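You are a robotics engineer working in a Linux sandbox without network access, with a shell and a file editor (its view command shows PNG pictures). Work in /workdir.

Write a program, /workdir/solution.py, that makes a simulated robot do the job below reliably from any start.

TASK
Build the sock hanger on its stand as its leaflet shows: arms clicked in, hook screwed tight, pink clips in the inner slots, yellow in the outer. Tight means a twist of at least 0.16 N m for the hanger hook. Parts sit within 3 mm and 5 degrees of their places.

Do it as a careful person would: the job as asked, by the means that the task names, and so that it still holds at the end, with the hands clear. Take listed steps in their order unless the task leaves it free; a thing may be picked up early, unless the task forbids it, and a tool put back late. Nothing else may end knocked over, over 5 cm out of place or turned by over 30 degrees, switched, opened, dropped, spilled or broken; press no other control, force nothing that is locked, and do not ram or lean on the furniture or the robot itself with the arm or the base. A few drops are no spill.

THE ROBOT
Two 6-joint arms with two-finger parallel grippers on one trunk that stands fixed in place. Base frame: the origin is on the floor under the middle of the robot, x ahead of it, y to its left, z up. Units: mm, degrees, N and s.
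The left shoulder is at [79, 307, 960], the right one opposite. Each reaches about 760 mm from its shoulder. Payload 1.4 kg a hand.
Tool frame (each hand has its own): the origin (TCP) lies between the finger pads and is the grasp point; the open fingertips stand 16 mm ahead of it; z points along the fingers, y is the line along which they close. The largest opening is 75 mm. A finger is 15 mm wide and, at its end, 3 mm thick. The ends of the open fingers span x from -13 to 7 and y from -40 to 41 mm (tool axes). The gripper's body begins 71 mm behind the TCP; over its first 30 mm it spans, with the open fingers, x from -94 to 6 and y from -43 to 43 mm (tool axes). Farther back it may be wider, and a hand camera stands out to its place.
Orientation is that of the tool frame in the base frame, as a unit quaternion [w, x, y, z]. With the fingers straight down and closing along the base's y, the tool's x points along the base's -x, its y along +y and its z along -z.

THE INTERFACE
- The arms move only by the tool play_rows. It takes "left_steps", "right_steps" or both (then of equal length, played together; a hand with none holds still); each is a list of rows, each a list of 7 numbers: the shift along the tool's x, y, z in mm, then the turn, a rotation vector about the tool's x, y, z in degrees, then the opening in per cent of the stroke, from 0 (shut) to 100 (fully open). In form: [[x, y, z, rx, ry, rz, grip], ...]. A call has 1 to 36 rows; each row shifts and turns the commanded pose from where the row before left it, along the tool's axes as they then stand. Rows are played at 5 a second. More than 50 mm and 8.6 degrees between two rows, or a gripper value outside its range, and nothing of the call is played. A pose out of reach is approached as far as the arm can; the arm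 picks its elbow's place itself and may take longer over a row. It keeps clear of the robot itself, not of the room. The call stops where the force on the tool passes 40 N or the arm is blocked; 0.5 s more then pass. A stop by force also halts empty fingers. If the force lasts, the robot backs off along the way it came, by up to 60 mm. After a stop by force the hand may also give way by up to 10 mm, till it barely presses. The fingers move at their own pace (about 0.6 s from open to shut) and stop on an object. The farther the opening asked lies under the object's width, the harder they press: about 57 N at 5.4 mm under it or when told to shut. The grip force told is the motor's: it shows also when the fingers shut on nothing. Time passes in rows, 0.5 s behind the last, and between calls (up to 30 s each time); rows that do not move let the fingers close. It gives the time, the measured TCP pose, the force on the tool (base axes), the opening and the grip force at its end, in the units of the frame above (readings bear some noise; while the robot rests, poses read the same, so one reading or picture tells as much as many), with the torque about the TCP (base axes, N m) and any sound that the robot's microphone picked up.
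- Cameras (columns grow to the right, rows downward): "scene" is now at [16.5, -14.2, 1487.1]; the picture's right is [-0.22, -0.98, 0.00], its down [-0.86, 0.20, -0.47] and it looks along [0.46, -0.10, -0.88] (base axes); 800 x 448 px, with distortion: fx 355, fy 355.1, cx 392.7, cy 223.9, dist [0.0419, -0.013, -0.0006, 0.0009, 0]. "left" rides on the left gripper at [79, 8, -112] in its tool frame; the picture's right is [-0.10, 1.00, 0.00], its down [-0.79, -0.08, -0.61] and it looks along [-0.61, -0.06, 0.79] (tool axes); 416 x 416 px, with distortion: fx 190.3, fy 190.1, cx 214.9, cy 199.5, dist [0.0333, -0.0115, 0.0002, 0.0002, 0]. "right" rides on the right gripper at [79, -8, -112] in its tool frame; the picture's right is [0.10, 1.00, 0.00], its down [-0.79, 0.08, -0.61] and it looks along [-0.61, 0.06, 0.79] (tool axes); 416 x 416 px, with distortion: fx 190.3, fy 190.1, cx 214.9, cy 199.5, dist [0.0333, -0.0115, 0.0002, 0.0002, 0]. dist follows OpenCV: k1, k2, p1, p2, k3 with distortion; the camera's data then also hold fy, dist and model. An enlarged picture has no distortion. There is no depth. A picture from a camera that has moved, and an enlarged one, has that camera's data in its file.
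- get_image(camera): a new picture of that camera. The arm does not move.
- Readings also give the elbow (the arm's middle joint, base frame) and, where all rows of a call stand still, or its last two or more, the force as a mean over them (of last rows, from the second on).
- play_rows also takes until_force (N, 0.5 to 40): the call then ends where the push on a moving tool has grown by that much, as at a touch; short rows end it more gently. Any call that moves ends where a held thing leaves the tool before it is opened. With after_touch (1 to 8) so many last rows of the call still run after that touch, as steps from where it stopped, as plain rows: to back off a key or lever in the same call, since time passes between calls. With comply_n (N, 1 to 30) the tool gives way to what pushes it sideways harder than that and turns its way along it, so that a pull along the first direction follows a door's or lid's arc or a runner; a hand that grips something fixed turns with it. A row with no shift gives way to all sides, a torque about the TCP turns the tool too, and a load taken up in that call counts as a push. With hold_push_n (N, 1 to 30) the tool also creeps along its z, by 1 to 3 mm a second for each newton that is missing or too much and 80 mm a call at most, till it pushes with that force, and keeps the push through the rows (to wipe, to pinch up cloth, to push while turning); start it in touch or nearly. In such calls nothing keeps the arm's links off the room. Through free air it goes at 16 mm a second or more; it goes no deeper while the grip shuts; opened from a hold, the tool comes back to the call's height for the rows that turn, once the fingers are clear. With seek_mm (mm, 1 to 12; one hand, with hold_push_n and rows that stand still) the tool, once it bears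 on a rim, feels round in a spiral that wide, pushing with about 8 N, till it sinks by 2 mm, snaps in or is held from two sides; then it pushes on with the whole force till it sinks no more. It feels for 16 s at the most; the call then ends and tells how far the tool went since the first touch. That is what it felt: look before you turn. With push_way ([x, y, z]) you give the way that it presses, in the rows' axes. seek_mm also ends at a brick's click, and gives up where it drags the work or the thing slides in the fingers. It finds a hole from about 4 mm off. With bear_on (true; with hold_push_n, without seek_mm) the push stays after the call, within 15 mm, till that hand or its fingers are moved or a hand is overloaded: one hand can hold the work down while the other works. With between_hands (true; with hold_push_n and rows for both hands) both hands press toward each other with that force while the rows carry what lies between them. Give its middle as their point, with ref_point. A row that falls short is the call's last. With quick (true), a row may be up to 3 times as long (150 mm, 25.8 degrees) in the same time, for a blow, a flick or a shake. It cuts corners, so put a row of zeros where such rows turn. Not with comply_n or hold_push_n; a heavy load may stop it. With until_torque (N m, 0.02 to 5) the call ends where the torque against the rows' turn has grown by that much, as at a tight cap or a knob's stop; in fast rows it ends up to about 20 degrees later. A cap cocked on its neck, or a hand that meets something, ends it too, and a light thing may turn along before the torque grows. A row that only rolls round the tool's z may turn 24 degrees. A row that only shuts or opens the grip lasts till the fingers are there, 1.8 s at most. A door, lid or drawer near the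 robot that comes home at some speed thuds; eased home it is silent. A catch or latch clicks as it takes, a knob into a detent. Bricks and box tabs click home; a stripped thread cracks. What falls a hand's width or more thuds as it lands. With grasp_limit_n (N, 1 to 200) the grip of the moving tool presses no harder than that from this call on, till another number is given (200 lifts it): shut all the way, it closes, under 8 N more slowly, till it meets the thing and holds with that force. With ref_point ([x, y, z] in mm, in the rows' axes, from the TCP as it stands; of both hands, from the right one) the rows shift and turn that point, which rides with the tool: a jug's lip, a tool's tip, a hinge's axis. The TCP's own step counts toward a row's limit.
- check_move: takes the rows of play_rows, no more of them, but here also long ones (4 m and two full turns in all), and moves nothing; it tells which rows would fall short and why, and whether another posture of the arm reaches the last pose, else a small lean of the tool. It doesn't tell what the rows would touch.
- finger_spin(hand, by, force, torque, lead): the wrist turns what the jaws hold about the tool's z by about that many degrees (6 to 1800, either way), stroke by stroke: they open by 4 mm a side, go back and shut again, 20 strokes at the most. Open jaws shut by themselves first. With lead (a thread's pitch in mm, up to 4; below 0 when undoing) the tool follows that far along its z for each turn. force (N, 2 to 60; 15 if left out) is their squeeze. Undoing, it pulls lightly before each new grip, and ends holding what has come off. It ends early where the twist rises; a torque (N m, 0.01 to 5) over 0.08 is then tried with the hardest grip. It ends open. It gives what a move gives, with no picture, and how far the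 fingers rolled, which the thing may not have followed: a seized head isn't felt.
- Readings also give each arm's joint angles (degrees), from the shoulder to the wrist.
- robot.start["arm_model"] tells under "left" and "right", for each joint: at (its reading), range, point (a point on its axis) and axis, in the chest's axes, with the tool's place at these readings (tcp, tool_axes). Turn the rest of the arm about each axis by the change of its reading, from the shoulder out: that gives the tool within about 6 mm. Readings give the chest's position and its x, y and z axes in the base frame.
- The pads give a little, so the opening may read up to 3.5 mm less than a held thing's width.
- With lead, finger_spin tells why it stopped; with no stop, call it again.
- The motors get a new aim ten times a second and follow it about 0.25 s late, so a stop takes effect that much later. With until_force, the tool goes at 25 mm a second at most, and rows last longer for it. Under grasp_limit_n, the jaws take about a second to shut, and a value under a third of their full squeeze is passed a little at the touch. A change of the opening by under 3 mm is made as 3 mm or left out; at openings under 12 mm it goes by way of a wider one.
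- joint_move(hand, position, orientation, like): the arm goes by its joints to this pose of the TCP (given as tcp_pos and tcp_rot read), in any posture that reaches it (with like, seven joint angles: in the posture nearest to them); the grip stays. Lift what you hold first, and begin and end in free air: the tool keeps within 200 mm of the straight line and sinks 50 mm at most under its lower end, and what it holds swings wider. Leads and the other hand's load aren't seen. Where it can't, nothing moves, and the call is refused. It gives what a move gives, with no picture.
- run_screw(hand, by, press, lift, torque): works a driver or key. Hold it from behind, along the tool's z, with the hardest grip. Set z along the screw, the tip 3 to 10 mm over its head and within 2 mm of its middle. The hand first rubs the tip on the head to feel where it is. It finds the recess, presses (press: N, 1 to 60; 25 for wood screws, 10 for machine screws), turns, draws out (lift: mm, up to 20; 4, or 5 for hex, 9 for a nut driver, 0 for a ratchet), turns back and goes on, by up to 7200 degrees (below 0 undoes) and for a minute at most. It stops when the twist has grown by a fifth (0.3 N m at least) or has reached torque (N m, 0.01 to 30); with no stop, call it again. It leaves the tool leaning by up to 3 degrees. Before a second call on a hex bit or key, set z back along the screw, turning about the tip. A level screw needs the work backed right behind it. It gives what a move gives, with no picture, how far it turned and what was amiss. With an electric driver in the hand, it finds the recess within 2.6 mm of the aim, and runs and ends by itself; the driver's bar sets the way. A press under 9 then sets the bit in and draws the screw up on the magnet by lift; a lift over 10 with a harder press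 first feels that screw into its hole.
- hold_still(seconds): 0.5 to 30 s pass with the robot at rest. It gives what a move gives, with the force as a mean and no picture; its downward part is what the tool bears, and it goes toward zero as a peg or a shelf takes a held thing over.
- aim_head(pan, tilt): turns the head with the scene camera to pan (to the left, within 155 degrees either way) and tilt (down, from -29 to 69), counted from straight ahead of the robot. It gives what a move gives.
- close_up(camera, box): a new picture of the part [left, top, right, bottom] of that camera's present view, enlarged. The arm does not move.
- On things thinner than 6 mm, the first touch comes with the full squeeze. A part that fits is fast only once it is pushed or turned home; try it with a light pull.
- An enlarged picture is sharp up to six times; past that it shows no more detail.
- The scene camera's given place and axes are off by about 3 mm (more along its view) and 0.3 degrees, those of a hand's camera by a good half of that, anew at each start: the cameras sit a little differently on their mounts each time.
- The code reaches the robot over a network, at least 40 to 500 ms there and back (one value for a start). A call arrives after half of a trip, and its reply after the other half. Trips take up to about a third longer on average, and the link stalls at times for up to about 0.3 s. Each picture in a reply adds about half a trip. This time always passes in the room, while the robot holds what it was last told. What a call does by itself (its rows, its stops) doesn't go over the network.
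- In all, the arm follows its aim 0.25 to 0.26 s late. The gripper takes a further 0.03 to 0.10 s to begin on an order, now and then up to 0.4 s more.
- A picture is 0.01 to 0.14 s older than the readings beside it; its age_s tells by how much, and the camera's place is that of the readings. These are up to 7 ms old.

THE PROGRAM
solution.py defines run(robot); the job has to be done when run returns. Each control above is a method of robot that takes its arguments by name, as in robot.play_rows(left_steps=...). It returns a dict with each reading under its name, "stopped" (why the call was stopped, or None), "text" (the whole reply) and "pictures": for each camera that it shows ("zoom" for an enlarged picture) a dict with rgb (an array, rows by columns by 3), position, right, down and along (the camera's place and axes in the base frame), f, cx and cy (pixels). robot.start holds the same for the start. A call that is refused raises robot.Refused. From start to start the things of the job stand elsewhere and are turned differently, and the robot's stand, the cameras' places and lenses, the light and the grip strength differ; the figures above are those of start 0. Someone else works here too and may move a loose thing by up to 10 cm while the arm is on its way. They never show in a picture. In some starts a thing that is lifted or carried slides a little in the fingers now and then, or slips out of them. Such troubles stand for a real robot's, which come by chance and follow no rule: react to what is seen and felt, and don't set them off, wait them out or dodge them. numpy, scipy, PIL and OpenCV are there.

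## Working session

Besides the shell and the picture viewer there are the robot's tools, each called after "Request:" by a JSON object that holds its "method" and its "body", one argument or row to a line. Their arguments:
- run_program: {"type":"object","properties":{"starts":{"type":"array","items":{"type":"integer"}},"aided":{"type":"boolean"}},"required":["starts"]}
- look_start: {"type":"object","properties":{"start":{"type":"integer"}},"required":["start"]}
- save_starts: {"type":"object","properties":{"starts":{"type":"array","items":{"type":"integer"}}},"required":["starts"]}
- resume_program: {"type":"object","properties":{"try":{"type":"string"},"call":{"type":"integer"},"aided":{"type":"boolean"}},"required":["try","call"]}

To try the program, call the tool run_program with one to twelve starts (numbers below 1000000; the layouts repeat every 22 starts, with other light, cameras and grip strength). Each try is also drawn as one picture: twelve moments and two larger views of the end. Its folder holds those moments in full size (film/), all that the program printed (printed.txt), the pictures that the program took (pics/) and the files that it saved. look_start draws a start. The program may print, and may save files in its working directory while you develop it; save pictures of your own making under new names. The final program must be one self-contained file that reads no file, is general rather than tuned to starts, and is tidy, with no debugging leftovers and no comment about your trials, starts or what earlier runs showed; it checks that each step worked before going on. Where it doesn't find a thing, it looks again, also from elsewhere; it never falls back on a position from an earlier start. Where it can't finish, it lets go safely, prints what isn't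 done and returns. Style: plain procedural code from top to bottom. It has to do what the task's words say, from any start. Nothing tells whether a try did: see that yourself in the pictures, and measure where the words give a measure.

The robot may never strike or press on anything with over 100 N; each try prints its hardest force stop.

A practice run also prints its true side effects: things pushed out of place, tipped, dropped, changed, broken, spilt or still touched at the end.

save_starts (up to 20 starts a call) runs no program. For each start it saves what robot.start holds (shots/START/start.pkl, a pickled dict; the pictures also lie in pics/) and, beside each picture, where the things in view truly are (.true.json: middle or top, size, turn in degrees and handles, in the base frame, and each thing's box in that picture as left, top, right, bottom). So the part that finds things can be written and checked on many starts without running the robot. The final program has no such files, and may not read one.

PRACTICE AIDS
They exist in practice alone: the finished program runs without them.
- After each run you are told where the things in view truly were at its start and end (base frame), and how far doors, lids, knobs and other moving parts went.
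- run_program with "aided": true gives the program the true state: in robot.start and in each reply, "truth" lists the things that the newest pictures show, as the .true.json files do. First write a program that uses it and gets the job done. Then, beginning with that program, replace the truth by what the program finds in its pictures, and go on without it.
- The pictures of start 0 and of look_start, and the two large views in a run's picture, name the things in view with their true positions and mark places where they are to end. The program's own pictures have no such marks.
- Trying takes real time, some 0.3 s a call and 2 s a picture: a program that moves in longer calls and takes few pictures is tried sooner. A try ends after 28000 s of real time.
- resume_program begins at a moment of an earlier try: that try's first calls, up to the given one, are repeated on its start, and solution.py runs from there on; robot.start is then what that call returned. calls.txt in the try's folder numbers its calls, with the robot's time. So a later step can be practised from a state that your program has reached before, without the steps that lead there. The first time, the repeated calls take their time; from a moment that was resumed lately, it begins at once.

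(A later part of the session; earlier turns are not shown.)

```bash
cd /workdir; cat src/70_plan* src/75_carry*
```

```text
# ---------------------------------------------------------------- choosing hand, grip and way

HOP = 7.0
ROLLS = (0, 3, -3, 5, -5, 7, -7, 9, -9)


def way_out(stop, maps):
    """The shift that takes a part out of its slot or from under the hanger; None where it can be lifted straight."""
    points = points_of(stop)
    if stop["site"] == "slot":
        return slot_way(stop) * (15 + ((frame_of(stop)[:3, 3] - points) @ slot_way(stop)).max()) + 5 * UP
    if stop["site"] == "table" and points[:, 2].max() < HUB_TOP and (maps[2][cells(points[from_hub(points) < 155])] > HUB_TOP).any():
        nearest = (points[from_hub(points).argmin()] - now["hub"][:3, 3]) * (1, 1, 0)
        return unit(nearest) * 158 - nearest + UP * min(25, HUB_TOP - 6 - points[:, 2].max())


def gape(stop):
    """How wide the fingers come apart for a part at a stop."""
    return 50 if stop["kind"] == "hook" and lean(frame_of(stop)) > 45 else KIT[stop["kind"]]["wide"]


def rolling(tools):
    """How awkward it is that one finger stands lower than the other."""
    return (tools[..., 2, 1] / 0.4) ** 2


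def efforts(stop, maps, picking):
    """For each hand and grip, how awkward it is to hold a part at a stop."""
    kit, frame = KIT[stop["kind"]], frame_of(stop)
    tools = frame @ kit["grips"]
    usable = kit["fine"] & (rolling(tools) < 2.4) & (tools[..., 2, 2] < dict(stud=-0.62, slot=-0.08, hole=-0.08).get(stop["site"], -0.49))
    if stop["site"] == "pocket":
        usable &= (TILTS >= -10) & (TILTS <= np.array([[55], [50]]))
    lift, side = dict(slot=75, hole=90).get(stop["site"], 20), way_out(stop, maps)
    width = gape(stop) if picking or stop["site"] != "pocket" else 20
    cost = np.full((2, *usable.shape), np.inf)
    for i, hand in enumerate(HANDS):
        cost[i][usable] = effort(hand, tools[usable], width, maps, lift, side)
        for turn in (-20, -40, -60) if stop["site"] == "stud" else ():
            cost[i][usable] = np.maximum(cost[i][usable], effort(hand, frame @ spin(turn) @ kit["grips"][usable], width, maps))
    return cost + rolling(tools) + stop.get("strain", 0) + 4 * (side is not None and stop["site"] == "table")


def tipped(cost):
    """Efforts for setting the hook down on a slant, from which it drops upright."""
    padded = np.pad(cost, ((0, 0), (0, 0), (6, 6)), constant_values=np.inf)
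    return np.array([padded[..., 6 + k:6 + k + cost.shape[2]] + (k / 3) ** 2 for k in range(-6, 7)])


def slanting(stop):
    return stop["kind"] == "hook" and stop["site"] == "table" and lean(stop["frame"]) < 10


def free_spots(maps):
    """Some spots of the bare table, clear of the hanger."""
    grid = np.stack(np.meshgrid(np.arange(240, 700, 20), np.arange(-400, 420, 20), [TABLE]), -1).reshape(-1, 3)
    grid = grid[(from_hub(grid) > 175) & np.all([on_ground(grid + (*step, 0)) for step in circle(45, 8)], axis=0)]
    free = cv2.distanceTransform((maps[0] <= TABLE).astype(np.uint8), cv2.DIST_L2, 3)[cells(grid)] * CELL
    free, spots = np.minimum(free, 90) - grid[:, 0] / 25, []
    while len(spots) < 12 and free.max() > 8:
        spots.append(grid[free.argmax()])
        free[np.linalg.norm(grid - spots[-1], axis=1) < 55] = 0
    return spots


def bare(points, maps):
    return on_ground(points).all() and maps[2][cells(points)].max() <= TABLE


def way_stops(kind, things, maps):
    """Stops where one of the things can be set down, to be taken anew with another grip or hand."""
    stops = []
    if kind in SLOT_RADIUS:
        taken = list(now["built"]) + [thing.get("name") for thing in now["things"]]
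        stops += [on_hanger(kind, k, yaw) for k in range(6) if (kind, k) not in taken for yaw in range(0, 360, 20)]
    if any(thing["site"] == "table" for thing in things):
        rests = KIT[kind]["rests"][1:2] if kind == "arm" else KIT[kind]["rests"]
        frames = [spin(yaw, spot) @ rest for spot in free_spots(maps) for rest in rests for yaw in range(0, 360, 20)]
        stops += [dict(kind=kind, site="table", frame=frame, strain=3 * ramp((inv(now["table"]) @ frame)[0, 3], -190, -290))
                  for frame in frames if bare(apply(frame, KIT[kind]["points"]), maps)]
    return stops


def askew(stop, roll):
    """A pocket entered with the arm rolled a little, which its play allows and which gains reach."""
    local = stop["local"] @ pose((0, 0, -9), (roll, 0, 0)) @ pose((0, 0, 9))
    return dict(stop, local=local, frame=hanger() @ local, strain=abs(roll) * 0.7)


def open_goals(kind):
    """The free places for a kind of part; each is a list of stops that are all equally right.

    As in the leaflet, three arms go into every other pocket first."""
    free = [k for k in range(COUNTS[kind]) if (kind, k) not in now["built"]]
    if kind == "arm" and 3 < len(free) < 6:
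        free = [k for k in free if ("arm", (k + 2) % 6) in now["built"] or ("arm", (k + 4) % 6) in now["built"]]
    if kind == "arm":
        return [[askew(on_hanger(kind, k), roll) for roll in ROLLS] for k in free]
    return [[on_hanger(kind, k, yaw) for yaw in range(0, 360, 20 if kind == "hook" else 180)] for k in free]


def routes(things, urgent=(), aside=()):
    """For each free place, the first move on the easiest way there; the most awkward place comes first.

    A way has up to two stops between. With aside (arms still to come), it begins with one that these leave free.
    A move is the place's name, the thing, the hand, the grip, the stop and the slant at which to let go there."""
    kind, habit = things[0]["kind"], ((abs(TILTS) - 25) / 45) ** 2 + 0.5 * (TILTS < 0)
    picks = np.array([efforts(thing, reliefs(thing), True) + habit for thing in things])
    haste = np.reshape([20 * among(thing, urgent) for thing in things], (-1, 1, 1, 1))
    maps, moves, stops = reliefs(*things[:len(things) == 1]), [], None
    for goal in open_goals(kind):
        ends = np.array([efforts(stop, maps, False) for stop in goal])
        options, onward, name = goal, ends, goal[0]["name"]
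        if aside or (picks + ends.min(0) - haste).min() > HOP - haste.max():
            if stops is None:
                later = reliefs(*things[:len(things) == 1], more=aside)
                stops = way_stops(kind, things, later)
                takes = np.array([efforts(stop, later, True) for stop in stops]).reshape(-1, *ends.shape[1:])
                leaves = np.array([tipped(c).min(0) if slanting(stop) else c for stop, c in zip(stops, takes)]).reshape(takes.shape)
            for _ in range(2):
                worth = HOP + (takes + habit + onward.min(0)).min((1, 2, 3))
                options = goal + [dict(stop, bound=name) for stop in stops]
                onward = np.concatenate([ends, leaves + worth[:, None, None, None]])
            onward[:len(goal)] += np.inf if aside else 0
        total = picks + onward.min(0)
        i, *grip = np.unravel_index((total - haste).argmin(), total.shape)
        stop = options[onward[(slice(None), *grip)].argmin()]
        slant = 5 * (tipped(efforts(stop, later, True))[(slice(None), *grip)].argmin() - 6) if slanting(stop) else 0
        urge = total.min() * (-1 if aside else 1) + 1000 * (things[i].get("bound") == name)
        if total.min() < np.inf:
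            moves.append((urge, name, things[i], HANDS[grip[0]], KIT[kind]["grips"][grip[1], grip[2]], stop, slant))
        now["log"] = now.get("log", []) + [round(float(total.min()), 1)]
    return [move_[1:] for move_ in sorted(moves, key=lambda move_: -move_[0])]


def hindered(things, arms):
    """The things that get harder to take once these arms stand."""
    return [thing for thing in things if arms and
            efforts(thing, reliefs(thing, more=arms), True).min() > efforts(thing, reliefs(thing), True).min() + 2.5]


def grounded(kind, frame, height=0):
    return raised(frame, TABLE + height - apply(frame, KIT[kind]["bulk"])[:, 2].min())


def leaning(frame, pitch, roll):
    """An arm's frame with its root lifted by pitch over its tip, and rolled."""
    return frame @ pose((136, 0, 0), (0, pitch, 0)) @ pose((-136, 0, 0), (roll, 0, 0))


def fetch_move(thing):
    """The easiest way to lay a part down handier with an odd grip: cost, hand, grip and the frame in which to let go.

    An arm that is let go askew or leaning drops onto its feet; one on its back may first be laid on its side."""
    kind, maps, later, drops = thing["kind"], reliefs(thing), reliefs(thing, more=arms_to_come()), [(0, 0, 0)]
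    if kind == "arm":
        drops = [(pitch, roll, (roll / 12) ** 2 + pitch / 8) for pitch in (0, 10) for roll in range(-24, 25, 8)]
        drops += [(pitch, 0, pitch / 8) for pitch in (45, 52, 59)]
        drops += [(0, side * roll, 3 * HOP + abs(roll - 90) / 4) for side in (1, -1) for roll in (88, 96, 104) if lean(thing["frame"]) > 135]
    stops = [(stop["frame"], efforts(stop, later, True).min() + stop["strain"] + 2 * HOP * (kind == "hook" and not slanting(stop)))
             for stop in way_stops(kind, [thing], later) if stop["site"] == "table"]
    frames = np.array([grounded(kind, leaning(frame, *drop[:2]), 1) for frame, _ in stops for drop in drops]).reshape(-1, 4, 4)
    landing = np.array([handy + drop[2] for _, handy in stops for drop in drops])
    odd = KIT[kind]["odd"][(thing["frame"] @ KIT[kind]["odd"])[:, 2, 2] < -0.3]
    corners = np.vstack(hand_parts(ODD_WIDE))
    best, tools = (np.inf,), np.array([over_table(tool, ODD_WIDE, TABLE) for tool in thing["frame"] @ odd])
    for hand in HANDS:
        picks = effort(hand, tools, ODD_WIDE, maps, 20, way_out(thing, maps)) + rolling(tools) + 4 * (2 * odd[:, 1, 1] * odd[:, 2, 1]) ** 8
        for i in np.argsort(picks):
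            if picks[i] + landing.min(initial=np.inf) < best[0]:
                ends = frames @ squared(kind, odd[i])
                lifts = np.maximum(0, TABLE + 6 * (corners[:, 2] < -11) - ends[:, 2, :3] @ corners.T - ends[:, 2, 3:]).max(1)
                ends[:, 2, 3] += lifts
                total = picks[i] + landing + rolling(ends) + 2 * (1 + ends[:, 2, 2]) + (lifts / 6) ** 2
                rows = np.argsort(total + np.maximum(0, 25 - reserve(hand, ends)) ** 2 / 20)[:30]
                for row, cost in zip(rows, total[rows] + effort(hand, ends[rows], ODD_WIDE, maps)):
                    best = min(best, (cost, hand, odd[i], frames[row]), key=lambda move_: move_[0])
    return best


def stranded():
    """The parts on the table that no usual grip takes on to their places."""
    return [thing for thing in now["things"] if thing["site"] == "table" and
            (efforts(thing, reliefs(thing), True).min() > 8 or thing["kind"] == "arm" and lean(thing["frame"]) > 30)]


def arms_to_come():
    return [on_hanger("arm", k) for k in range(6) if ("arm", k) not in now["built"]]


def choose(kind):
    """The next move of a kind of part. What an arm of the hanger would shut in is used or put aside before."""
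    things = [thing for thing in now["things"] if thing["kind"] == kind]
    if not things:
        raise Trouble("no further %s part was found" % kind)
    coming = arms_to_come()
    urgent = hindered([thing for thing in now["things"] if thing["site"] == "table" and "bound" not in thing], coming)
    fallen = [thing for thing in things if thing.get("fallen")]
    moves = routes([thing for thing in things if thing["site"] == "slot"][:1] or things, urgent + fallen)
    if not moves:
        raise Trouble("no way was found to bring a %s part to its place" % kind)
    for name, thing, *rest in moves:
        if not hindered([other for other in urgent if other is not thing], [on_hanger(*name)]):
            return thing, *rest
    for thing in hindered([other for other in urgent if other is not moves[0][1]], [on_hanger(*moves[0][0])]):
        for move_ in routes([thing], aside=coming):
            return move_[1:]
    return moves[0][1:]


# ---------------------------------------------------------------- taking and carrying
# now["holding"] tells the hand, the kind of part, the openings that suit the grip and, as "held", the part's frame in the tool's.

def load_of(hand):
    holding = now["holding"]
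    return apply(holding["held"], KIT[holding["kind"]]["points"]) if holding and holding["hand"] == hand else ()


def travel(hand, target):
    """Takes the tool to the target, well clear of everything. An empty hand goes high; a held part stays low."""
    start, maps, errors = where(hand), reliefs(), now["errors"][hand]
    base, width, load = footing(hand, errors), max(opening(hand), now["width"][hand]), load_of(hand)
    heights = np.arange(min(start[2, 3], target[2, 3]), 1070, 20)
    ends = np.array([[joints_for(hand, inv(base) @ raised(tool, height - tool[2, 3]), 509) for tool in (start, target)] for height in heights])
    ends = ends.clip(JOINT_LOW + 2 + errors[:6], JOINT_HIGH - 2 + errors[:6])
    count = int(np.ptp(ends, axis=1).max() / 4) + 2
    grid = np.array([[base @ links(hand, q)[-1] for q in np.linspace(*pair, count)] for pair in ends])
    first, last = ((abs(heights - tool[2, 3]).argmin(), i) for tool, i in ((start, 0), (target, count - 1)))
    grid[first], grid[last] = start, target
    cost = np.array([[np.array([1000, 20, 4, 0])[room(hand, raised(row, drop), width, maps, load)] for row in grid] for drop in (0, -12)])
    cost = cost + 0.02 * (grid[..., 2, 3] - TABLE if len(load) else np.maximum(0, 900 - grid[..., 2, 3]))
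    queue, reached = [(0, [first])], set()
    while queue[0][1][-1] != last:
        total, path = heapq.heappop(queue)
        if path[-1] not in reached:
            reached.add(path[-1])
            k, i = path[-1]
            onward = [((k + up, i), cost[0, k + up, i] + 1) for up in (1, -1) if 0 <= k + up < len(heights)]
            for node, more in onward + [((k, i + 1), cost[1, k, i:i + 2].max())] * (i + 1 < count):
                heapq.heappush(queue, (total + more, path + [node]))
    path = queue[0][1]
    corners = [node for before, node, after in zip(path, path[1:], path[2:]) if after[1] - before[1] == 1]
    way = [grid[node] for node in path for _ in range(1 + (node in corners))]
    print("   way", round(queue[0][0]), [int(grid[node][2, 3]) for node in path[::4]], max(cost[0][node] for node in path).round())
    if not move(hand, *way[1:]):
        raise Trouble("the %s hand stopped on its way: %s" % (hand, now["reply"]["stopped"]))
    if size((where(hand) - target)[:3, 3]) > 15:
        back = [reading_for(hand, tool) for tool in way[:-7:-1]]
        play(hand, steps_along(back[0], back[1:], 20, 8))
        raise Trouble("the %s hand met something on its way" % hand)


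def parked(hand):
    return size(where(hand)[:3, 3] - rest_pose(hand)[:3, 3]) < 40


def park(hand):
    if not parked(hand):
        travel(hand, rest_pose(hand))


def approach(hand, target, width):
    """Takes the other hand out of the way and this one, opened so wide, to the target."""
    park(HANDS[hand == "left"])
    now["width"][hand] = width
    travel(hand, target)


def focus_of(kind, hand, frame):
    """Of an arm, only the stretch near the fingers is looked at; the hook is not enlarged so far that its flutes count."""
    x = np.clip(apply(inv(frame) @ where(hand), (0, 0, 12))[0], 27, 100)
    return dict(arm=column(oblong(max(15, x - 60), min(136, x + 63), -12, 9), -10, 9), hook=column(circle(36, 8), 0, 72)).get(kind)


def colour_of(fit):
    """Whether a fitted clip is pink or yellow."""
    rgb = fit["picture"]["rgb"]
    points = apply(fit["view"], KIT["pink"]["points"])
    u, v = np.round(pixels(fit["picture"], points[~hidden(points, np.zeros(3), fit["cover"], 1.0)])).astype(int).T
    shades = (rgb[v.clip(0, len(rgb) - 1), u.clip(0, len(rgb) - 1)] + 1.0) / now["white"]
    red, green, blue = np.median(shades[np.argsort(shades.min(1) / shades[:, 0])[:len(shades) // 2 + 1]], axis=0)
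    return "yellow" if green - blue > 0.15 * red else "pink"


def find(hand, thing, frame, reach):
    """Where the hand's camera sees a thing that should be within reach (mm) of a frame."""
    kind, upright = thing["kind"], thing["site"] in ("hole", "slot")
    pivot = apply(frame, KIT[kind]["spot"])
    turns = (0,) if reach < 5 or upright else (0, -4, 4) if kind == "arm" else (0, -10, 10)
    guesses = perches(frame, thing) if thing["site"] == "slot" else [swung(frame, pivot, turn) for turn in turns]
    if thing["site"] == "hole" and reach > 5:
        guesses += [frame @ pose((0, 0, -60), (*tilt, 0)) @ pose((0, 0, 60)) for tilt in circle(5, 6)]
    fit = sight(hand, KIT[kind]["shape"], guesses, reach, (4, 4, 1, 1.5, 1.5, 0.2) if upright else (4, 4, 3, 2, 2, 4),
                around(hand, frame, thing), focus_of(kind, hand, frame))
    if fit["share"] < (0.55 if reach > 5 else 0.45) or kind in SLOT_RADIUS and colour_of(fit) != kind:
        now["missed"].append(frame[:3, 3])
        raise Trouble("the %s part is not where it was seen" % kind)
    return fit["frame"]


def grips_part(hand, thick):
    return thick[0] < opening(hand) < thick[1]


def in_hand():
    """Sees anew how the held part sits in the fingers; if it seems to have slid, it is sought more widely."""
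    hand, kind, held, thick = (now["holding"][key] for key in ("hand", "kind", "held", "thick"))
    if not grips_part(hand, thick):
        raise Trouble("the %s part has slipped" % kind)
    pad, fits = where(hand) @ pose((0, 0, 12)), []
    give = np.array([1, 1, 1, 1, 1, 0.1 if kind in SLOT_RADIUS else 1.5])
    slides = [(0, turn, 0) for turn in range(-27, 28, 3)] + [held[:3, 0] * turn for turn in range(-45, 46, 9) if thick == ODD_THICK]
    for turns, reach in (([(0, 0, 0)], 3), (slides, 7)):
        guesses = [pad @ pose(turn=turn) @ pose((0, 0, -12)) @ held for turn in turns]
        fits.append(sight(hand, KIT[kind]["shape"], guesses, reach, give * (1 + reach / 4), around(hand, where(hand) @ held),
                          focus_of(kind, hand, where(hand) @ held)))
        if fits[0]["share"] > 0.7:
            break
    fit = fits[-1] if fits[-1]["share"] > fits[0]["share"] + 0.08 else fits[0]
    if fit["share"] < 0.45:
        raise Trouble("the %s part is not seen in the fingers" % kind)
    now["holding"]["held"] = inv(where(hand)) @ fit["frame"]


def held_solids():
    holding = now["holding"]
    return placed(KIT[holding["kind"]]["shape"], where(holding["hand"]) @ holding["held"])[1]


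def over_table(tool, width, level):
    """The pose, lifted if need be so that the fingertips stay clear of the table's level."""
    return backed(tool, max(0, level + 1.5 - apply(tool, hand_points(width)[0])[:, 2].min()) / size(tool[:2, 1]))


def pick(thing, hand, grip, width, thick):
    """Takes a thing, guided by the hand's camera, and lifts it clear."""
    kind, frame = thing["kind"], frame_of(thing)
    approach(hand, backed(frame @ grip, 35), width)
    frame = find(hand, thing, frame, 12)
    for height in (12, 0):
        level = apply(frame, KIT[kind]["bulk"])[:, 2].min() if thing["site"] == "table" else TABLE
        tool = over_table(frame @ grip, width, level)
        if not move(hand, backed(tool, height), pace=10):
            raise Trouble("the fingers met something beside the %s part" % kind)
        frame = find(hand, thing, frame, 3) if height else frame
    settle(hand, tool, 0.8, 3)
    set_width(hand, 0)
    shift = way_out(thing, reliefs(thing))
    steps = [raised(tool, 20), raised(tool, 40)] if shift is None else [raised(tool, shift[2]), pose(shift) @ tool]
    if not (grips_part(hand, thick) and all(move(hand, step, pace=8, rest=0) for step in steps)):
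        raise Trouble("the fingers did not get the %s part" % kind)
    now["things"] = [it for it in now["things"] if it is not thing]
    now["holding"] = dict(hand=hand, kind=kind, held=inv(squared(kind, inv(frame) @ tool)), thick=thick)
    in_hand()


def unload(hand):
    """Eases off until the tool no longer presses down."""
    for _ in range(6):
        if force(hand)[2] < 4:
            break
        play(hand, [np.r_[where(hand)[2, :3] * force(hand)[2] / 4, 0, 0, 0]] * 3)


def release(hand, width, height=35):
    """Opens the fingers and lifts the hand straight off."""
    set_width(hand, width)
    now["holding"] = None
    move(hand, backed(where(hand), height), pace=12)


def lay_down(hand):
    """Lays what the hand holds, as flat as it can, on a free spot of the table."""
    maps, load = reliefs(), load_of(hand)
    bulk = np.vstack([load, hand_points(30)[0]])
    tools = [tool_pose(spot, heading, tilt) for spot in free_spots(maps)[:5] for heading in range(-90, 91, 30) for tilt in range(-30, 61, 5)]
    tools = np.array([raised(tool, TABLE + 2 - apply(tool, bulk)[:, 2].min()) for tool in tools])
    cost = [apply(tool, load.mean(0))[2] + 100 * (not bare(apply(tool, load), maps)) for tool in tools]
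    tool = tools[(cost + effort(hand, tools, 64, maps)).argmin()]
    travel(hand, raised(tool, 30))
    move(hand, tool, pace=6)
    unload(hand)
    release(hand, opening(hand) + 20)


def free_hands():
    """Sets down what is held and takes both hands out of the way."""
    for hand in HANDS:
        if not parked(hand):
            unload(hand)
            if now["holding"] and now["holding"]["hand"] == hand and opening(hand) > 2.5:
                lay_down(hand)
            else:
                release(hand, now["width"][hand] or opening(hand) + 20, 25)
            park(hand)
```

```bash
cd /workdir; cat src/80_build*
```

```text
# ---------------------------------------------------------------- putting parts in their places

def aim(frame):
    """The tool's pose that brings the held part to a frame."""
    tool = frame @ inv(now["holding"]["held"])
    if reserve(now["holding"]["hand"], tool) < -4:
        raise Trouble("the part sits so in the fingers that its place is out of reach")
    return tool


def downward(hand):
    return [float(v) for v in -where(hand)[2, :3]]


def see_hub(hand, cover=(), turns=(0,)):
    """Where the hand's camera sees the hub; its twist on the stand is noted."""
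    for turns, reach, enough in ((turns, 5, 0.66), ((0, -4, 4, -8, 8, -13), 10, 0.55)):
        fit = sight(hand, built_shape(), [hanger() @ spin(turn) for turn in turns], reach, (3, 3, 2, 0.7, 0.7, 4), cover, HUB[0][::9, :3])
        if fit["share"] > enough:
            now["twist"] = between(now["hub"], fit["frame"])[5]
            return fit["frame"]
    raise Trouble("the hand's camera does not make out the hub")


def set_down(hand, frame, slant, width):
    """Sets the held part down on the table."""
    def tool():
        pivot = frame @ inv(now["holding"]["held"]) @ pose((0, 0, 12))
        return over_table(aim(grounded(now["holding"]["kind"], pivot @ pose(turn=(0, -slant, 0)) @ inv(pivot) @ frame)), width, TABLE)

    travel(hand, raised(tool(), 30))
    in_hand()
    move(hand, raised(tool(), 8), pace=10)
    move(hand, raised(tool(), -0.5), pace=3)
    unload(hand)
    release(hand, width)


def press(hand, *pushes):
    """Presses down with one force after the other, and tells whether a click was heard."""
    for push in pushes:
        play(hand, [np.zeros(6)] * 8, hold_push_n=push, push_way=downward(hand))
        if "snap" in now["reply"]["text"] or "click" in now["reply"]["text"]:
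            return True
    return False


def press_with_fingertips(arm):
    """Presses on the root of an arm that stands loose in its pocket."""
    ways = [(heading, tilt) for heading in range(0, 360, 15) for tilt in range(10, 55, 10)]
    pokes = np.array([arm["local"] @ tool_pose((25, 0, 9), heading, tilt) @ pose((-5.5, 0, -16)) for heading, tilt in ways])
    hand, i = easiest(raised(hanger() @ pokes, 2), 0, reliefs(), [np.sin(np.radians(heading)) ** 2 + (tilt / 40) ** 2 for heading, tilt in ways])
    approach(hand, raised(hanger() @ pokes[i], 20), 0)
    tool = see_hub(hand) @ pokes[i]
    settle(hand, raised(tool, 9))
    heard = press(hand, 10, 26, 30)
    unload(hand)
    move(hand, raised(tool, 30), pace=12)
    return heard


def into_pocket(hand, stop):
    """Lines an arm's peg up with its pocket, lowers it in and presses it home.

    The camera judges the peg's distance least well, so further tries aim a little outward or inward."""
    travel(hand, raised(aim(stop["frame"]), 30))
    for outward in (0, 2, -1.5, 3.5, 0.5, -2.5, 2, 5):
        in_hand()
        for height in (14.5, 12):
            seat = see_hub(hand, held_solids()) @ stop["local"]
            tool = aim(seat @ pose((outward, 0, 0)))
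            settle(hand, raised(tool, height), 0.5)
        move(hand, raised(tool, 7), raised(tool, 0), pace=2.5)
        show(hand, "down", tool)
        heard = press(hand, 10)
        peg = apply(inv(seat) @ where(hand) @ now["holding"]["held"], (24, 0, 0))
        print("peg", outward, peg)
        if heard or peg[2] < 3.3:
            break
        unload(hand)
        move(hand, raised(tool, 14), raised(tool, 28), pace=6)
    else:
        raise Trouble("an arm does not enter its pocket")
    heard = heard or press(hand, 26, 30)
    unload(hand)
    release(hand, 20)
    arm = now["built"][stop["name"]] = on_hanger(*stop["name"])
    if not (heard or press_with_fingertips(arm) or press_with_fingertips(arm)):
        raise Trouble("an arm does not click in")


def see_slot(hand, stop, cover):
    """Where the hand's camera sees the hanger, judged by the arm that holds a slot."""
    k, radius = stop["name"][1], SLOT_RADIUS[stop["kind"]]
    frame = hanger() @ spin(60 * k)
    cover = cover + around(hand, frame @ pose((100, 0, 9)), now["built"]["arm", k], stop)
    for turns in ((0,), (0, -3, 3, -6, 6)):
        fit = sight(hand, ARM, [frame @ spin(turn) for turn in turns], 6, (3, 3, 2, 1, 1, 1.5), cover, column(oblong(45, 136, -12, 9), 0, 9))
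        if fit["share"] > 0.6:
            now["twist"] += np.degrees(apply(inv(frame) @ fit["frame"], (radius, 0, 9))[1] / radius) * 0.8
            return fit["frame"] @ spin(-60 * k)
    raise Trouble("the hand's camera does not make out an arm's slot")


def slide_clip(hand, *poses, pace=3):
    if not move(hand, *poses, pace=pace):
        raise Trouble("a clip did not get into its slot: %s" % now["reply"]["stopped"])


def into_slot(hand, stop):
    """Slides a clip's stem into its slot from the side, lets its head down on the arm and checks its seat.

    The hanger turns away from the push until its play on the stand is used up."""
    def tool(hub, out, up):
        return pose(slot_way(stop) * out + UP * up) @ aim(hub @ stop["local"])

    outs = way_out(stop, None) @ slot_way(stop) + np.array([7, 3.5, 0])
    clear = outs[(effort(hand, np.array([tool(hanger(), out, 6) for out in outs]), 20, reliefs(), 74) - outs / 2).argmin()]
    travel(hand, tool(hanger(), clear, 80))
    in_hand()
    hub = see_slot(hand, stop, held_solids())
    settle(hand, tool(hub, clear, 80), 1.2)
    try:
        slide_clip(hand, tool(hub, clear, 6), pace=12)
        in_hand()
        for out in (19, 14):
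            hub = see_slot(hand, stop, held_solids())
            settle(hand, tool(hub, out, 6), 0.6)
        slide_clip(hand, tool(hub, 7, 6), tool(hub, 1, 6))
        hub = hub @ spin(max(0, PLAY - now["twist"]))
        now["twist"] = max(PLAY, now["twist"])
        for _ in range(3):
            inside = tool(hub, -1.5, 6)
            slide_clip(hand, inside)
            hub = see_slot(hand, stop, held_solids())
            short = (where(hand) - tool(hub, 0, 6))[:3, 3] @ slot_way(stop)
            print("short", round(short, 1), round(now["twist"], 1))
            if short < 1:
                break
        slide_clip(hand, raised(inside, -5.8))
    except Trouble:
        if now["holding"]["thick"][0] < opening(hand):
            move(hand, raised(where(hand), max(0, (tool(hub, 0, 6) - where(hand))[2, 3])), tool(hub, clear, 6), pace=5)
        raise
    release(hand, 26, 25)
    now["things"].append(stop)
    now["twist"] = min(PLAY, now["twist"])
    hub = see_slot(hand, stop, placed(CLIP, frame_of(stop))[1])
    fit = sight(hand, CLIP, perches(hub @ stop["local"], stop), 8, (3, 3, 1, 3, 3, 2), around(hand, hub @ stop["local"], stop))
    miss = between(hub @ stop["local"], fit["frame"])
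    print("seat", miss, round((hub @ stop["local"])[:3, :3] @ miss[:3] @ slot_way(stop), 1), round(fit["share"], 2), round(now["twist"], 1))
    if fit["share"] < 0.5:
        raise Trouble("a clip is not seen in its slot")
    if size(miss[:2]) > 2.5 or size(miss[3:]) > 5:
        stop["local"] = inv(hub) @ fit["frame"]
    elif "bound" not in stop:
        now["built"][stop["name"]] = now["things"].pop()


def heading_of(tool):
    return wrap(bearing(tool[:3, 1]) - 90)


def onto_stud(hand, stop):
    """Sets the hook on the stud and starts its thread under a light push."""
    travel(hand, raised(aim(stop["frame"]), 22))
    in_hand()
    for height in (10, 6):
        hub = see_hub(hand, held_solids())
        tool = aim(hub @ stop["local"])
        settle(hand, raised(tool, height), 0.5)
    move(hand, raised(tool, -1), pace=2)
    swings = np.array([swung(tool, hub[:3, 3], angle) for angle in range(10, 130, 10)])
    wind(hand, 10 * np.append(np.isinf(effort(hand, swings, 64, reliefs())), True).argmax(), hold_push_n=4, push_way=downward(hand))
    unload(hand)
    yaw = bearing((inv(hanger()) @ where(hand) @ now["holding"]["held"])[:3, 0])
    now["built"][stop["name"]], now["tight"] = on_hanger("hook", 0, yaw), 0
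    release(hand, 66, 20)


def collar_grip(height, heading, tilt):
    return tool_pose(now["hub"][:3, 3] + UP * (height + 10), heading, tilt) @ pose((0, 0, -12))


def screwing_grip():
    """The hand, the tilt and the range of headings that give the longest strokes at the stud."""
    headings, maps, best = np.arange(-150, 151, 5), reliefs(now["built"]["hook", 0]), (0,)
    for hand, tilt in itertools.product(HANDS, range(30, 55, 5)):
        free = effort(hand, np.array([collar_grip(10, heading, tilt) for heading in headings]), 66, maps, 8) < 1.8
        for run in np.split(np.arange(len(free)), np.flatnonzero(np.diff(free)) + 1):
            if free[run[0]]:
                best = max(best, (min(5 * len(run), 150) - tilt / 2, hand, tilt, headings[run[0]], headings[run[-1]]))
    if best[0] < 60:
        raise Trouble("no hand has room to turn the hook")
    return best[1:]


def see_hook(hand, turned):
    """How the hook stands on the stud after it was turned so far: its bearing and its height over the hub."""
    hook = now["built"]["hook", 0]
    yaw, height = bearing(frame_of(hook)[:3, 0]) - turned, hook["local"][2, 3] - turned * 1.25 / 360
    hub = see_hub(hand, placed(HOOK, spin(yaw, now["hub"][:3, 3] + UP * height))[1], (0, -4, 4))
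    guess = hub @ spin(yaw - bearing(hub[:3, 0]), UP * height)
    fit = sight(hand, HOOK, [guess @ spin(turn) for turn in (0, -12, 12, 168, 180, 192)], 2, (0.3, 0.3, 2, 0.3, 0.3, 8))
    if fit["share"] < 0.43:
        raise Trouble("the hook is not seen on the stud")
    yaw, height = bearing(fit["frame"][:3, 0]), height + np.clip(between(guess, fit["frame"])[2], -1.5, 1.5) * 0.6
    hook["local"] = spin(yaw - bearing(hanger()[:3, 0]), UP * height)
    return yaw, height


def screw_tight():
    """Turns the hook stroke by stroke. The hub gives on its stand like a spring, so its twist shows the torque."""
    hand, tilt, last, first = screwing_grip()
    print("screwing", hand, tilt, last, first)
    heading = (first + last) / 2
    approach(hand, raised(collar_grip(now["built"]["hook", 0]["local"][2, 3], heading, tilt), 25), 66)
    (yaw, height), twists = see_hook(hand, 0), []
    for stroke in range(60):
        start = min(range(first, last, -5), key=lambda a: max(45, abs(wrap(yaw - a, 180))))
        if not move(hand, *[collar_grip(height, a, tilt) for a in np.linspace(heading, start, int(abs(start - heading) / 6) + 2)]):
            now["shunned"].append((hand, where(hand)))
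            raise Trouble("the hand met something at the hook")
        set_width(hand, 0)
        if not grips_part(hand, KIT["hook"]["thick"]):
            raise Trouble("the fingers do not get the hook's collar")
        heading = heading_of(where(hand))
        for _ in range(40):
            if heading < last + 4 or now["tight"] > 1:
                break
            step = 150 if height > 11.4 else 30 if height > 10.6 else 12 if now["twist"] > -7.5 else 6
            wind(hand, min(heading - last, step), until_torque=0.3)
            turned = wrap(heading - heading_of(where(hand)))
            heading, (yaw, height) = heading - turned, see_hook(hand, turned)
            twists.append(now["twist"])
            now["tight"] += now["twist"] < max(-11, min(-9.5, np.median(twists) - 3.8)) and height < 10.8
            print("stroke", stroke, round(heading), round(yaw), round(height, 2), round(now["twist"], 1), now["reply"][hand + "_ft_torque"][2], now["reply"]["stopped"])
        if now["tight"] > 1:
            wind(hand, now["twist"] - 1)
            release(hand, 66, 25)
            now["twist"] = 0
            return see_hook(hand, 0)
        set_width(hand, 66, 3)
    raise Trouble("the hook does not get tight")


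def straighten():
    """Nudges the hanger, by one of its arms, back to the middle of its play on the stand."""
    now["nudges"] += 1
    straddles = np.array([spin(60 * k) @ pinch((100, 0, 8.3), 180, tilt) for k in range(6) for tilt in range(15, 45, 5)])
    hand, i = easiest(hanger() @ straddles, 32, reliefs())
    approach(hand, raised(hanger() @ straddles[i], 25), 32)
    for _ in range(4):
        hub = see_hub(hand, placed(HOOK, frame_of(now["built"]["hook", 0]))[1], (0, -2, 2))
        print("straighten", now["twist"])
        move(hand, hub @ straddles[i], pace=8)
        if abs(now["twist"]) < 0.8:
            break
        move(hand, hub @ spin(-now["twist"] - PLAY * np.sign(now["twist"])) @ straddles[i], pace=4)
        now["twist"] = 0
    release(hand, 32, 30)


# ---------------------------------------------------------------- making room for the hanger

SWEEP = np.array([rot((0, 0, 60 * k + turn)) @ (radius, 0, 0) for k in range(6) for turn in range(-17, 10, 2) for radius in (100, 120, 137)])
PUSHES = dict(block=(72, [((40 * s, y, 15), (-s, 0, 0)) for s in (1, -1) for y in range(-110, 111, 10)]
                     + [((x, 130 * s, 15), (0, -s, 0)) for s in (1, -1) for x in (-20, 0, 20)]),
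              leaflet=(115, [((x, height * np.tan(np.pi / 6), height), (0, 1, 0)) for x in range(-160, 161, 20) for height in (35, 70)]))


def clearance(name, frame):
    """How far the block or the leaflet keeps from where arms and hanging clips will be."""
    x, y, _ = apply(inv(frame) @ now["hub"], SWEEP).T
    return (np.maximum(x * np.sign(x.mean()) - 40, abs(y) - 130) if name == "block" else 15 - y).min()


def pushed(frame, radius, spot, way):
    """Where a thing slides, whose weight rests about that radius out, when a fingertip pushes a spot of it a short way."""
    way = (way @ frame[:3, :3])[:2]
    shift = (radius ** 2 * way + spot * (spot @ way)) / (radius ** 2 + spot @ spot)
    return frame @ spin(np.degrees(spot[0] * shift[1] - spot[1] * shift[0]) / radius ** 2, (*shift, 0))


def plan_push(name, home):
    """The push that clears the hanger and leaves the thing nearest to its home: hand, first pose and way."""
    frame, maps, pushes = now[name], reliefs(), []
    rim = np.array([(x, y, 0) for x in (-48, 48) for y in range(-138, 139, 6)] + [(x, y, 0) for x in range(-48, 49, 6) for y in (-138, 138)])
    radius, sides = PUSHES[name]
    for spot, way in sides:
        way, moved = frame[:3, :3] @ way, frame
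        for distance in range(5, 100, 5):
            moved = pushed(moved, radius, np.array(spot[:2]), 5 * way)
            points, off, turn = apply(moved, rim), size(moved[:2, 3] - home[:2, 3]), abs(wrap(between(home, moved)[5], 180))
            fresh = (abs(apply(inv(frame), points)[:, :2]) - (46, 136)).max(1) > 0
            if turn > 25 or name == "block" and maps[0][cells(points[fresh])].max(initial=0) > TABLE:
                break
            if clearance(name, moved) > clearance(name, frame) + 2:
                pushes.append((max(0, 6 - clearance(name, moved)) * 2 + off / 2 + turn / 3, spot, way, distance, moved))
    tips = np.array([tool_pose((0, 0, 0), heading, tilt) @ pose((0, 0, -13)) for heading in range(-150, 151, 15) for tilt in range(0, 65, 10)])
    best = (np.inf,)
    for cost, spot, way, distance, moved in sorted(pushes, key=lambda push: push[0]):
        if cost < best[0]:
            firsts = pose(apply(frame, spot) - 17 * way) @ tips
            for hand in HANDS:
                ends = pose(way * distance) @ firsts
                total = cost + 2 * effort(hand, firsts, 0, maps, 60)
                total[(reserve(hand, pose(12 * way) @ ends) < 5) | (room(hand, frame @ inv(moved) @ ends, 0, maps) < 2)] = np.inf
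                best = min(best, (total.min(), hand, firsts[total.argmin()], way * (distance + 11)), key=lambda push: push[0])
    return best[1:]


def push_aside(name):
    """Pushes the block of clips or the leaflet aside, as little as will do, if it stands under the hanger."""
    home = now[name]
    for _ in range(5):
        print(name, round(clearance(name, now[name]), 1), between(home, now[name])[[0, 1, 5]])
        push = plan_push(name, home) if clearance(name, now[name]) < 1 else ()
        if not push:
            break
        hand, first, way = push
        approach(hand, raised(first, 25), 0)
        if move(hand, first, pace=10):
            move(hand, pose(way) @ first, pace=5, until_force=22)
        show(hand, "pushed", pose(way) @ first)
        move(hand, pose(-10 * unit(way)) @ where(hand), pose(-10 * unit(way) + 60 * UP) @ where(hand), pace=20)
        survey()


# ---------------------------------------------------------------- the job

SETBACKS, MOVES = 15, 70


def bring(kind):
    """Takes a part to its place or to a stop on the way there. A grip that fails is shunned from then on."""
    now["moves"] += 1
    if now["moves"] > MOVES:
        raise Trouble("the parts do not reach their places")
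    thing, hand, grip, stop, slant = choose(kind)
    print(now["reply"]["clock"], thing["kind"], thing["site"], frame_of(thing)[:3, 3].round(), hand, "->", stop["site"], stop.get("name"), "via" * ("bound" in stop), round(stop.get("strain", 0) / 0.7) or "", round(heading_of(stop["frame"] @ grip)), round(180 - lean(stop["frame"] @ grip)), now.pop("log"))
    now["shunned"].append((hand, frame_of(thing) @ grip))
    pick(thing, hand, grip, gape(thing), KIT[thing["kind"]]["thick"])
    now["shunned"][-1] = (hand, stop["frame"] @ grip)
    if stop["site"] == "table":
        set_down(hand, stop["frame"], slant, gape(stop))
        now["things"].append(stop)
        stop["frame"] = find(hand, stop, stop["frame"], 15)
    else:
        dict(pocket=into_pocket, stud=onto_stud, slot=into_slot)[stop["site"]](hand, stop)
    now["shunned"].pop()


def fetch_stranded():
    """Lays the parts that lie far off or the wrong way up where they are handy."""
    while now["moves"] < MOVES:
        moves = [(*fetch_move(thing), thing) for thing in stranded()]
        if not any(move_[0] < np.inf for move_ in moves):
            break
        cost, hand, grip, frame, thing = min(moves, key=lambda move_: move_[0])
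        print(now["reply"]["clock"], "fetch", thing["kind"], thing["frame"][:3, 3].round(), round(lean(thing["frame"])), hand, round(cost, 1), "->", frame[:3, 3].round(), round(lean(frame)), apply(grip, (0, 0, 12)).round(), (thing["frame"] @ grip)[2, 1:3], (frame @ grip)[2, 1:3])
        now["moves"] += 1
        now["shunned"].append((hand, thing["frame"] @ grip))
        pick(thing, hand, grip, ODD_WIDE, ODD_THICK)
        set_down(hand, frame, 0, ODD_WIDE)
        now["shunned"].pop()
        survey()


def left_to_do():
    missing = {kind: sum((kind, k) not in now["built"] for k in range(count)) for kind, count in COUNTS.items()}
    return ["%d %s part(s) not in place" % (n, kind) for kind, n in missing.items() if n] + ["hook not tight"] * int(now["tight"] < 2)


def next_step():
    """Does the first of the leaflet's steps that is still open."""
    push_aside("leaflet")
    push_aside("block")
    fetch_stranded()
    for kind in COUNTS:
        if open_goals(kind) or kind == "hook" and now["tight"] < 2:
            while open_goals(kind):
                bring(kind)
            return screw_tight() if kind == "hook" else None
    straighten()


def run(robot):
    get_ready(robot)
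    job()


def job():
    setbacks = []
    while len(setbacks) < SETBACKS and setbacks.count(len(now["built"])) < 6:
        try:
            free_hands()
            survey()
            if not left_to_do() and (abs(now["twist"]) < 0.8 or now["nudges"] > 2):
                break
            next_step()
        except Trouble as trouble:
            print("SETBACK", trouble)
            setbacks.append(len(now["built"]))
    free_hands()
    print("LEFT", left_to_do())
```

```bash
cd /workdir; cat exp/common.py exp/drop.py exp/clips.py tools/build.sh tools/resume.sh tools/ov.sh tools/lg.sh tools/fe.py tools/dev.py tools/sub.py; ls runs | tail -20
```

```text
import pickle,os,time,traceback
np.set_printoptions(precision=2,suppress=True,linewidth=170)
_log=open('log.txt','w');_print=print
def print(*a):
    _print(*a,file=_log);_log.flush()
def extra(r):
    return [l for l in r['text'].split('\n') if l and not l.startswith(('left_','right_','clock','chest','head','left joints','right joints','stops so far'))]
def show(h,tag='',T=None):
    r=now['reply'];W=where(h)
    print(tag,h[0],'t',r['clock'],W[:3,3],'' if T is None else np.r_[W[:3,3]-T[:3,3],rotvec(W@inv(T))],'F',force(h),'op',opening(h),r['stopped'] or '',extra(r) or '')
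_travel=travel
def travel(hand,target):
    _travel(hand,target);m=size((where(hand)-target)[:3,3])
    if m>5:print('   arrival',round(m,1))
def save(name):
    pickle.dump({k:v for k,v in now.items() if k!='robot'},open(name+'.pkl','wb'))
def load(robot,name):
    now.update(pickle.load(open(name,'rb')));now.update(robot=Counted(robot),reply=robot.start);_calls[0]=int(name[-8:-4])
def snap(cam,P,r,tag=''):
    C=eye_of(cam);pts=apply(inv(C),np.array(P,float)+np.vstack([np.eye(3),-np.eye(3)])*r)
    return close_up(cam,pts,2)
def draw(p,m,X,cover=(),scale=2,im=None,col=(255,0,0)):
    if im is None:im=cv2.resize(p['rgb'],None,fx=scale,fy=scale,interpolation=cv2.INTER_CUBIC)
    for u in in_sight(p,m,X,cover)[1]:
        cv2.circle(im,tuple(int(v) for v in((u+.5)*scale-.5)*16),12,col,-1,cv2.LINE_AA,4)
    return im
_sight=sight;_n=[0];_calls=[0]
class Counted:
    def __init__(s,r):s.r=r;s.start=r.start;s.Refused=r.Refused
    def __getattr__(s,k):
        f=getattr(s.r,k)
        def g(**a):
            _calls[0]+=1;return f(**a)
        return g
def sight(camera,shape,guesses,reach,give,cover=(),focus=None):
    import sys
    f=_sight(camera,shape,guesses,reach,give,cover,focus);_n[0]+=1
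    if 'picture' in f:
        im=draw(f['picture'],shape,f['view'],f['cover'],1.5);cv2.putText(im,f"{_n[0]} {f['share']:.2f} {f['count']}",(5,30),0,1,(0,255,0),2)
        cv2.imwrite(f'fit{_n[0]:03d}.jpg',im[:,:,::-1],[1,80])
    print('   fit',_n[0],sys._getframe(1).f_code.co_name,camera[0],round(f['share'],2),f['count'],between(guesses[0],f['frame']))
    return f
_play=play
def play(hand,steps,**o):
    import sys
    d=_play(hand,steps,**o);r=now['reply']
    if r['stopped'] or extra(r) or 'hold_push_n' in o or abs(force(hand)).max()>16:show(hand,'   play#%d %s %s'%(_calls[0],sys._getframe(2+('_play2' in globals())).f_code.co_name,o.get('hold_push_n','')))
    return d
_choose=choose
def choose(*a):
    save('at%04d'%_calls[0]);print('--- call',_calls[0],'real',round(time.time()-_t0))
    return _choose(*a)
_settle=settle
def settle(hand,target,*a):
    c=_calls[0];_settle(hand,target,*a);m=between(where(hand),target)
    if size(m[:3])>1.2:print('   settle',_calls[0]-c,m,round(reserve(hand,target)))
_survey=survey
def survey():
    _survey();print('survey',[(t['kind'],t['frame'][:3,3].round().tolist(),round(lean(t['frame']))) for t in now['things'] if t['site']=='table'],sum(t['site']=='hole' for t in now['things']),'built',len(now['built']),'twist',round(now['twist'],1))
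_panorama=panorama
def panorama(camera):
    p=_panorama(camera);now['pano']={k:v for k,v in p.items() if k!='rgb'};cv2.imwrite('pano%04d.jpg'%_calls[0],p['rgb'][:,:,::-1],[1,95]);save('sv%04d'%_calls[0]);return p
_run=run;_t0=time.time()
def run(robot):
    try:
        (main if 'main' in globals() else lambda r:_run(Counted(r)))(robot)
    except Exception:
        t=traceback.format_exc();print(t);_print(t[-130:])
    _print([l[8:60].strip() for l in open('log.txt') if l.startswith(('SETBACK','LEFT'))]);_print('calls',_calls[0],'real',round(time.time()-_t0),'built',len(now.get('built',())))
import random,sys
SETBACKS,MOVES=60,120
_rng=random.Random();_drop=dict(phase=None,n={},last=0)
DROP=dict(arm=(0.5,5),hook=(0.5,1),pink=(0.45,4),yellow=(0.45,4))
_pick=pick
def pick(thing,*a):
    k=thing['kind'];p,n=DROP[k];_drop['phase']=None
    _rng.seed(int(now['hub'][0,3]*1000)+_calls[0])
    if _drop['n'].get(k,0)<n and _drop['last']<2 and not thing.get('fallen') and _rng.random()<p:
        _drop['phase']=_rng.choice(['lift','travel','travel']);_drop['n'][k]=_drop['n'].get(k,0)+1;_drop['last']+=1
    else:_drop['last']=0
    _pick(thing,*a)
_play2=play
def play(hand,steps,**o):
    names=[sys._getframe(i).f_code.co_name for i in (1,2)]
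    ph=_drop['phase']
    if ph and now['width'][hand]==0 and opening(hand)>3 and (ph=='lift' and names[1]=='<genexpr>' and _rng.random()<0.5 or names[1]=='travel'):
        _drop['phase']=None;i=int(len(steps)*_rng.random()**1.5)
        rows=[[*map(float,s),(opening(hand)+10)/0.75 if j>=i else 0] for j,s in enumerate(list(steps[:i+2])+[np.zeros(6)]*2)][-36:]
        now['reply']=now['robot'].play_rows(**{hand+'_steps':rows});set_width(hand,0)
        show(hand,'DROP '+ph);now['slack'][hand]=np.zeros(6);now['reply']['stopped']='forced drop';return False
    return _play2(hand,steps,**o)
import sys
_sight2=sight;_truth=[None]
_getattr=Counted.__getattr__
def _ga(s,k):
    g=_getattr(s,k)
    def h(**a):
        r=g(**a)
        if r.get('truth'):_truth[0]=r['truth']
        return r
    return h
Counted.__getattr__=_ga
def sight(camera,shape,guesses,reach,give,cover=(),focus=None):
    f=_sight(camera,shape,guesses,reach,give,cover,focus);_n[0]+=1;who=sys._getframe(1).f_code.co_name
    if 'picture' in f:
        im=draw(f['picture'],shape,f['view'],f['cover'],1.5);cv2.putText(im,f"{_n[0]} {f['share']:.2f} {f['count']}",(5,30),0,1,(0,255,0),2)
        cv2.imwrite(f'fit{_n[0]:03d}.jpg',im[:,:,::-1],[1,80])
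        if shape is CLIP:pickle.dump(dict(who=who,picture={k:v for k,v in f['picture'].items() if k in('rgb','f','cx','cy')},cover=f['cover'],eye=eye_of(camera),guesses=guesses,reach=reach,give=give,frame=f['frame'],truth=_truth[0],hub=hanger()),open(f'clip{_n[0]:03d}.pkl','wb'))
    print('   fit',_n[0],who,camera[0],round(f['share'],2),f['count'],between(guesses[0],f['frame']))
    return f
#!/bin/bash
# build.sh [experiment.py]
cd /workdir; cat src/*.py "$@" > solution.py; python3 -m py_compile solution.py && wc -l solution.py
#!/bin/bash
# resume.sh RUN CALL [exp]
cd /workdir; printf "def main(robot):\n    load(robot,'/workdir/runs/$1/at%04d.pkl');job()\n" $2 > /tmp/resume.py; tools/build.sh exp/common.py /tmp/resume.py $3
#!/bin/bash
grep -v '^ *File\|^    [ ~^a-z(]\|^$\|^   fit\|^   play\|^down\|^stroke\|^   check\|^   settle\|^   way\|^   leaflet\|^leaflet\|^block\|^survey' /workdir/runs/$1/log.txt | sed 's/  */ /g;s/\. / /g;s/\.\]/]/g' | awk '/^--- call/{printf "#%s ",$3;next}1' | cut -c1-130 | uniq -f1
#!/bin/bash
# lg.sh RUN from-call to-call : log between the given planning moments
awk -v a=$2 -v b=${3:-99999} '/^--- call/{c=$3} c>=a&&c<=b' /workdir/runs/$1/log.txt | grep -v '^ *File\|^    [ ~^a-z(]\|^$' | sed 's/  */ /g' | cut -c1-${W:-170}
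exec(open('/workdir/tools/dev.py').read())
def desc(T):return '%.0f/%.0f/%.0f'%(heading_of(T),np.degrees(np.arctan2(-T[2,0],-T[2,2])),np.degrees(np.arcsin(T[2,1])))
def tell(t):
    t0=time.time();m=fetch_move(t)
    print(t['kind'],t['frame'][:3,3].round(),round(lean(t['frame'])),'usual',efforts(t,reliefs(t),True).min().round(1),*['NONE'] if m[0]==np.inf else (round(m[0],1),m[1],apply(m[2],(0,0,12)).round(),desc(t['frame']@m[2]),'->',m[3][:3,3].round(),m[3][2,:3],desc(m[3]@squared(t['kind'],m[2]))),round(time.time()-t0))
if __name__=='__main__':
  for a in sys.argv[1:]:
    f=a if a.endswith('pkl') else sorted(glob.glob(f'/workdir/runs/{a}/at*.pkl'))[-1]
    now.clear();now.update(pickle.load(open(f,'rb')));print(f[-26:])
    for t in stranded():tell(t)
import glob,json,pickle,sys,time,os
for _f in sorted(glob.glob('/workdir/src/*.py')): exec(compile(open(_f).read(),_f,'exec'))
from PIL import Image
sys.path.insert(0,'/workdir/tools')
from mont import mont
np.set_printoptions(precision=2,suppress=True,linewidth=170)
def loadpic(f):
    p=json.load(open(f.replace('.png','.json')))
    p['rgb']=cv2.imread(f)[:,:,::-1].copy()
    return p
def draw(p,m,X,cover=(),scale=2,im=None,col=(255,0,0)):
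    if im is None:im=cv2.resize(p['rgb'],None,fx=scale,fy=scale,interpolation=cv2.INTER_CUBIC)
    for u in in_sight(p,m,X,cover)[1]:
        cv2.circle(im,tuple(int(v) for v in((u+.5)*scale-.5)*16),12,col,-1,cv2.LINE_AA,4)
    return im
def sheet(ims,n,scale=1,name='/tmp/a.png'):
    mont([Image.fromarray(i) if isinstance(i,np.ndarray) else i for i in ims],n,name,scale)
import inspect
def defaults(fn):return {k:v.default for k,v in inspect.signature(fn).parameters.items() if v.default is not inspect._empty}
_ns=[];_mode=[None,0]
def edge(start,end,first,second,curved=False):
    start,end=np.array(start,float),np.array(end,float);n=max(1,round(size(end-start)/1.2))
    if _mode[0]=='rec':_ns.append(n)
    if _mode[0]=='play':n=_ns[_mode[1]];_mode[1]+=1
    return [[*(start+(end-start)*(i+.5)/n),*unit(end-start),*first,*second,curved] for i in range(n)]
def bundle(fn,par,free,obs,Xs,spans,sig=None,psig=3):
    """obs: (picture, group, args, cover, pre) ; view = pre@Xs[group]"""
    X0=list(Xs);par=dict(par);p0=dict(par);nf=len(free);D=np.zeros((len(Xs),6));sig=np.array(sig if sig is not None else [[10]*6]*len(Xs),float)
    for span in spans:
        cache={};A=[];b=[];w=[]
        for p,g,args,cover,pre in obs:
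            if args not in cache:
                _ns.clear();_mode[0]='rec';m=fn(*args,**par);J=[]
                for k in free:
                    _mode[:]=['play',0];J.append((fn(*args,**{**par,k:par[k]+.01})[0][:,:3]-m[0][:,:3]))
                _mode[0]=None;cache[args]=m,J
            m,J=cache[args];X=pre@nudged(X0[g],D[g])
            rows,spots,nn=in_sight(p,m,X,cover)
            if len(rows)<5:continue
            off,wt=nearest_edges(p,spots,nn,span);P=m[0][rows,:3]
            a=np.zeros((len(rows),nf+6*len(Xs)))
            for i,j in enumerate(J):a[:,i]=((pixels(p,apply(X,P+j[rows]))-spots)*nn).sum(1)/.01
            for i,d in enumerate(np.eye(6)*.01):a[:,nf+6*g+i]=((pixels(p,apply(pre@nudged(X0[g],D[g]+d),P))-spots)*nn).sum(1)/.01
            A.append(a);b.append(off);w.append(wt)
        A=np.vstack(A);b=np.concatenate(b);w=np.concatenate(w);K=1/np.r_[[psig]*nf,sig.ravel()]**2;cur=np.r_[[par[k]-p0[k] for k in free],D.ravel()];c=np.zeros(len(K))
        for k in range(10):
            t=.5*w/(1+((A@c-b)/(max(.5,span/4)*(3 if k<3 else 1)))**2)
            c=np.linalg.solve(A.T@(A*t[:,None])+np.diag(K),A.T@(t*b)-K*cur)
        for k,v in zip(free,c):par[k]+=v
        D+=c[nf:].reshape(-1,6)
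    print({k:round(float(v),2) for k,v in par.items()},'share',np.mean((abs(A@c-b)<1)&(w>.15)).round(2))
    return par,[nudged(X,d) for X,d in zip(X0,D)],D
def state(s,run=None):
    f=sorted(glob.glob(f'/workdir/runs/{run or "*"}_start{s}/state.pkl'))[0 if run is None else -1]
    now.clear();now.update(pickle.load(open(f,'rb')));return now['pano']
def sub(p,a,b):
    p='/workdir/src/'+[f for f in __import__('os').listdir('/workdir/src') if f.startswith(p)][0] if p[0].isdigit() else p
    s=open(p).read();assert s.count(a)==1,(p,s.count(a),a);open(p,'w').write(s.replace(a,b))
def cut(p,a,b,new):
    import os
    p='/workdir/src/'+[f for f in os.listdir('/workdir/src') if f.startswith(p)][0]
    s=open(p).read();i=s.index(a);j=s.index(b,i) if b else len(s);open(p,'w').write(s[:i]+new+s[j:])
037_start16
037_start2
037_start5
038_start2
039_start1
039_start10
039_start14
039_start18
039_start3
039_start5
039_start7
039_start8
040_start0
040_start12
040_start13
040_start15
040_start16
040_start4
040_start6
040_start9
```

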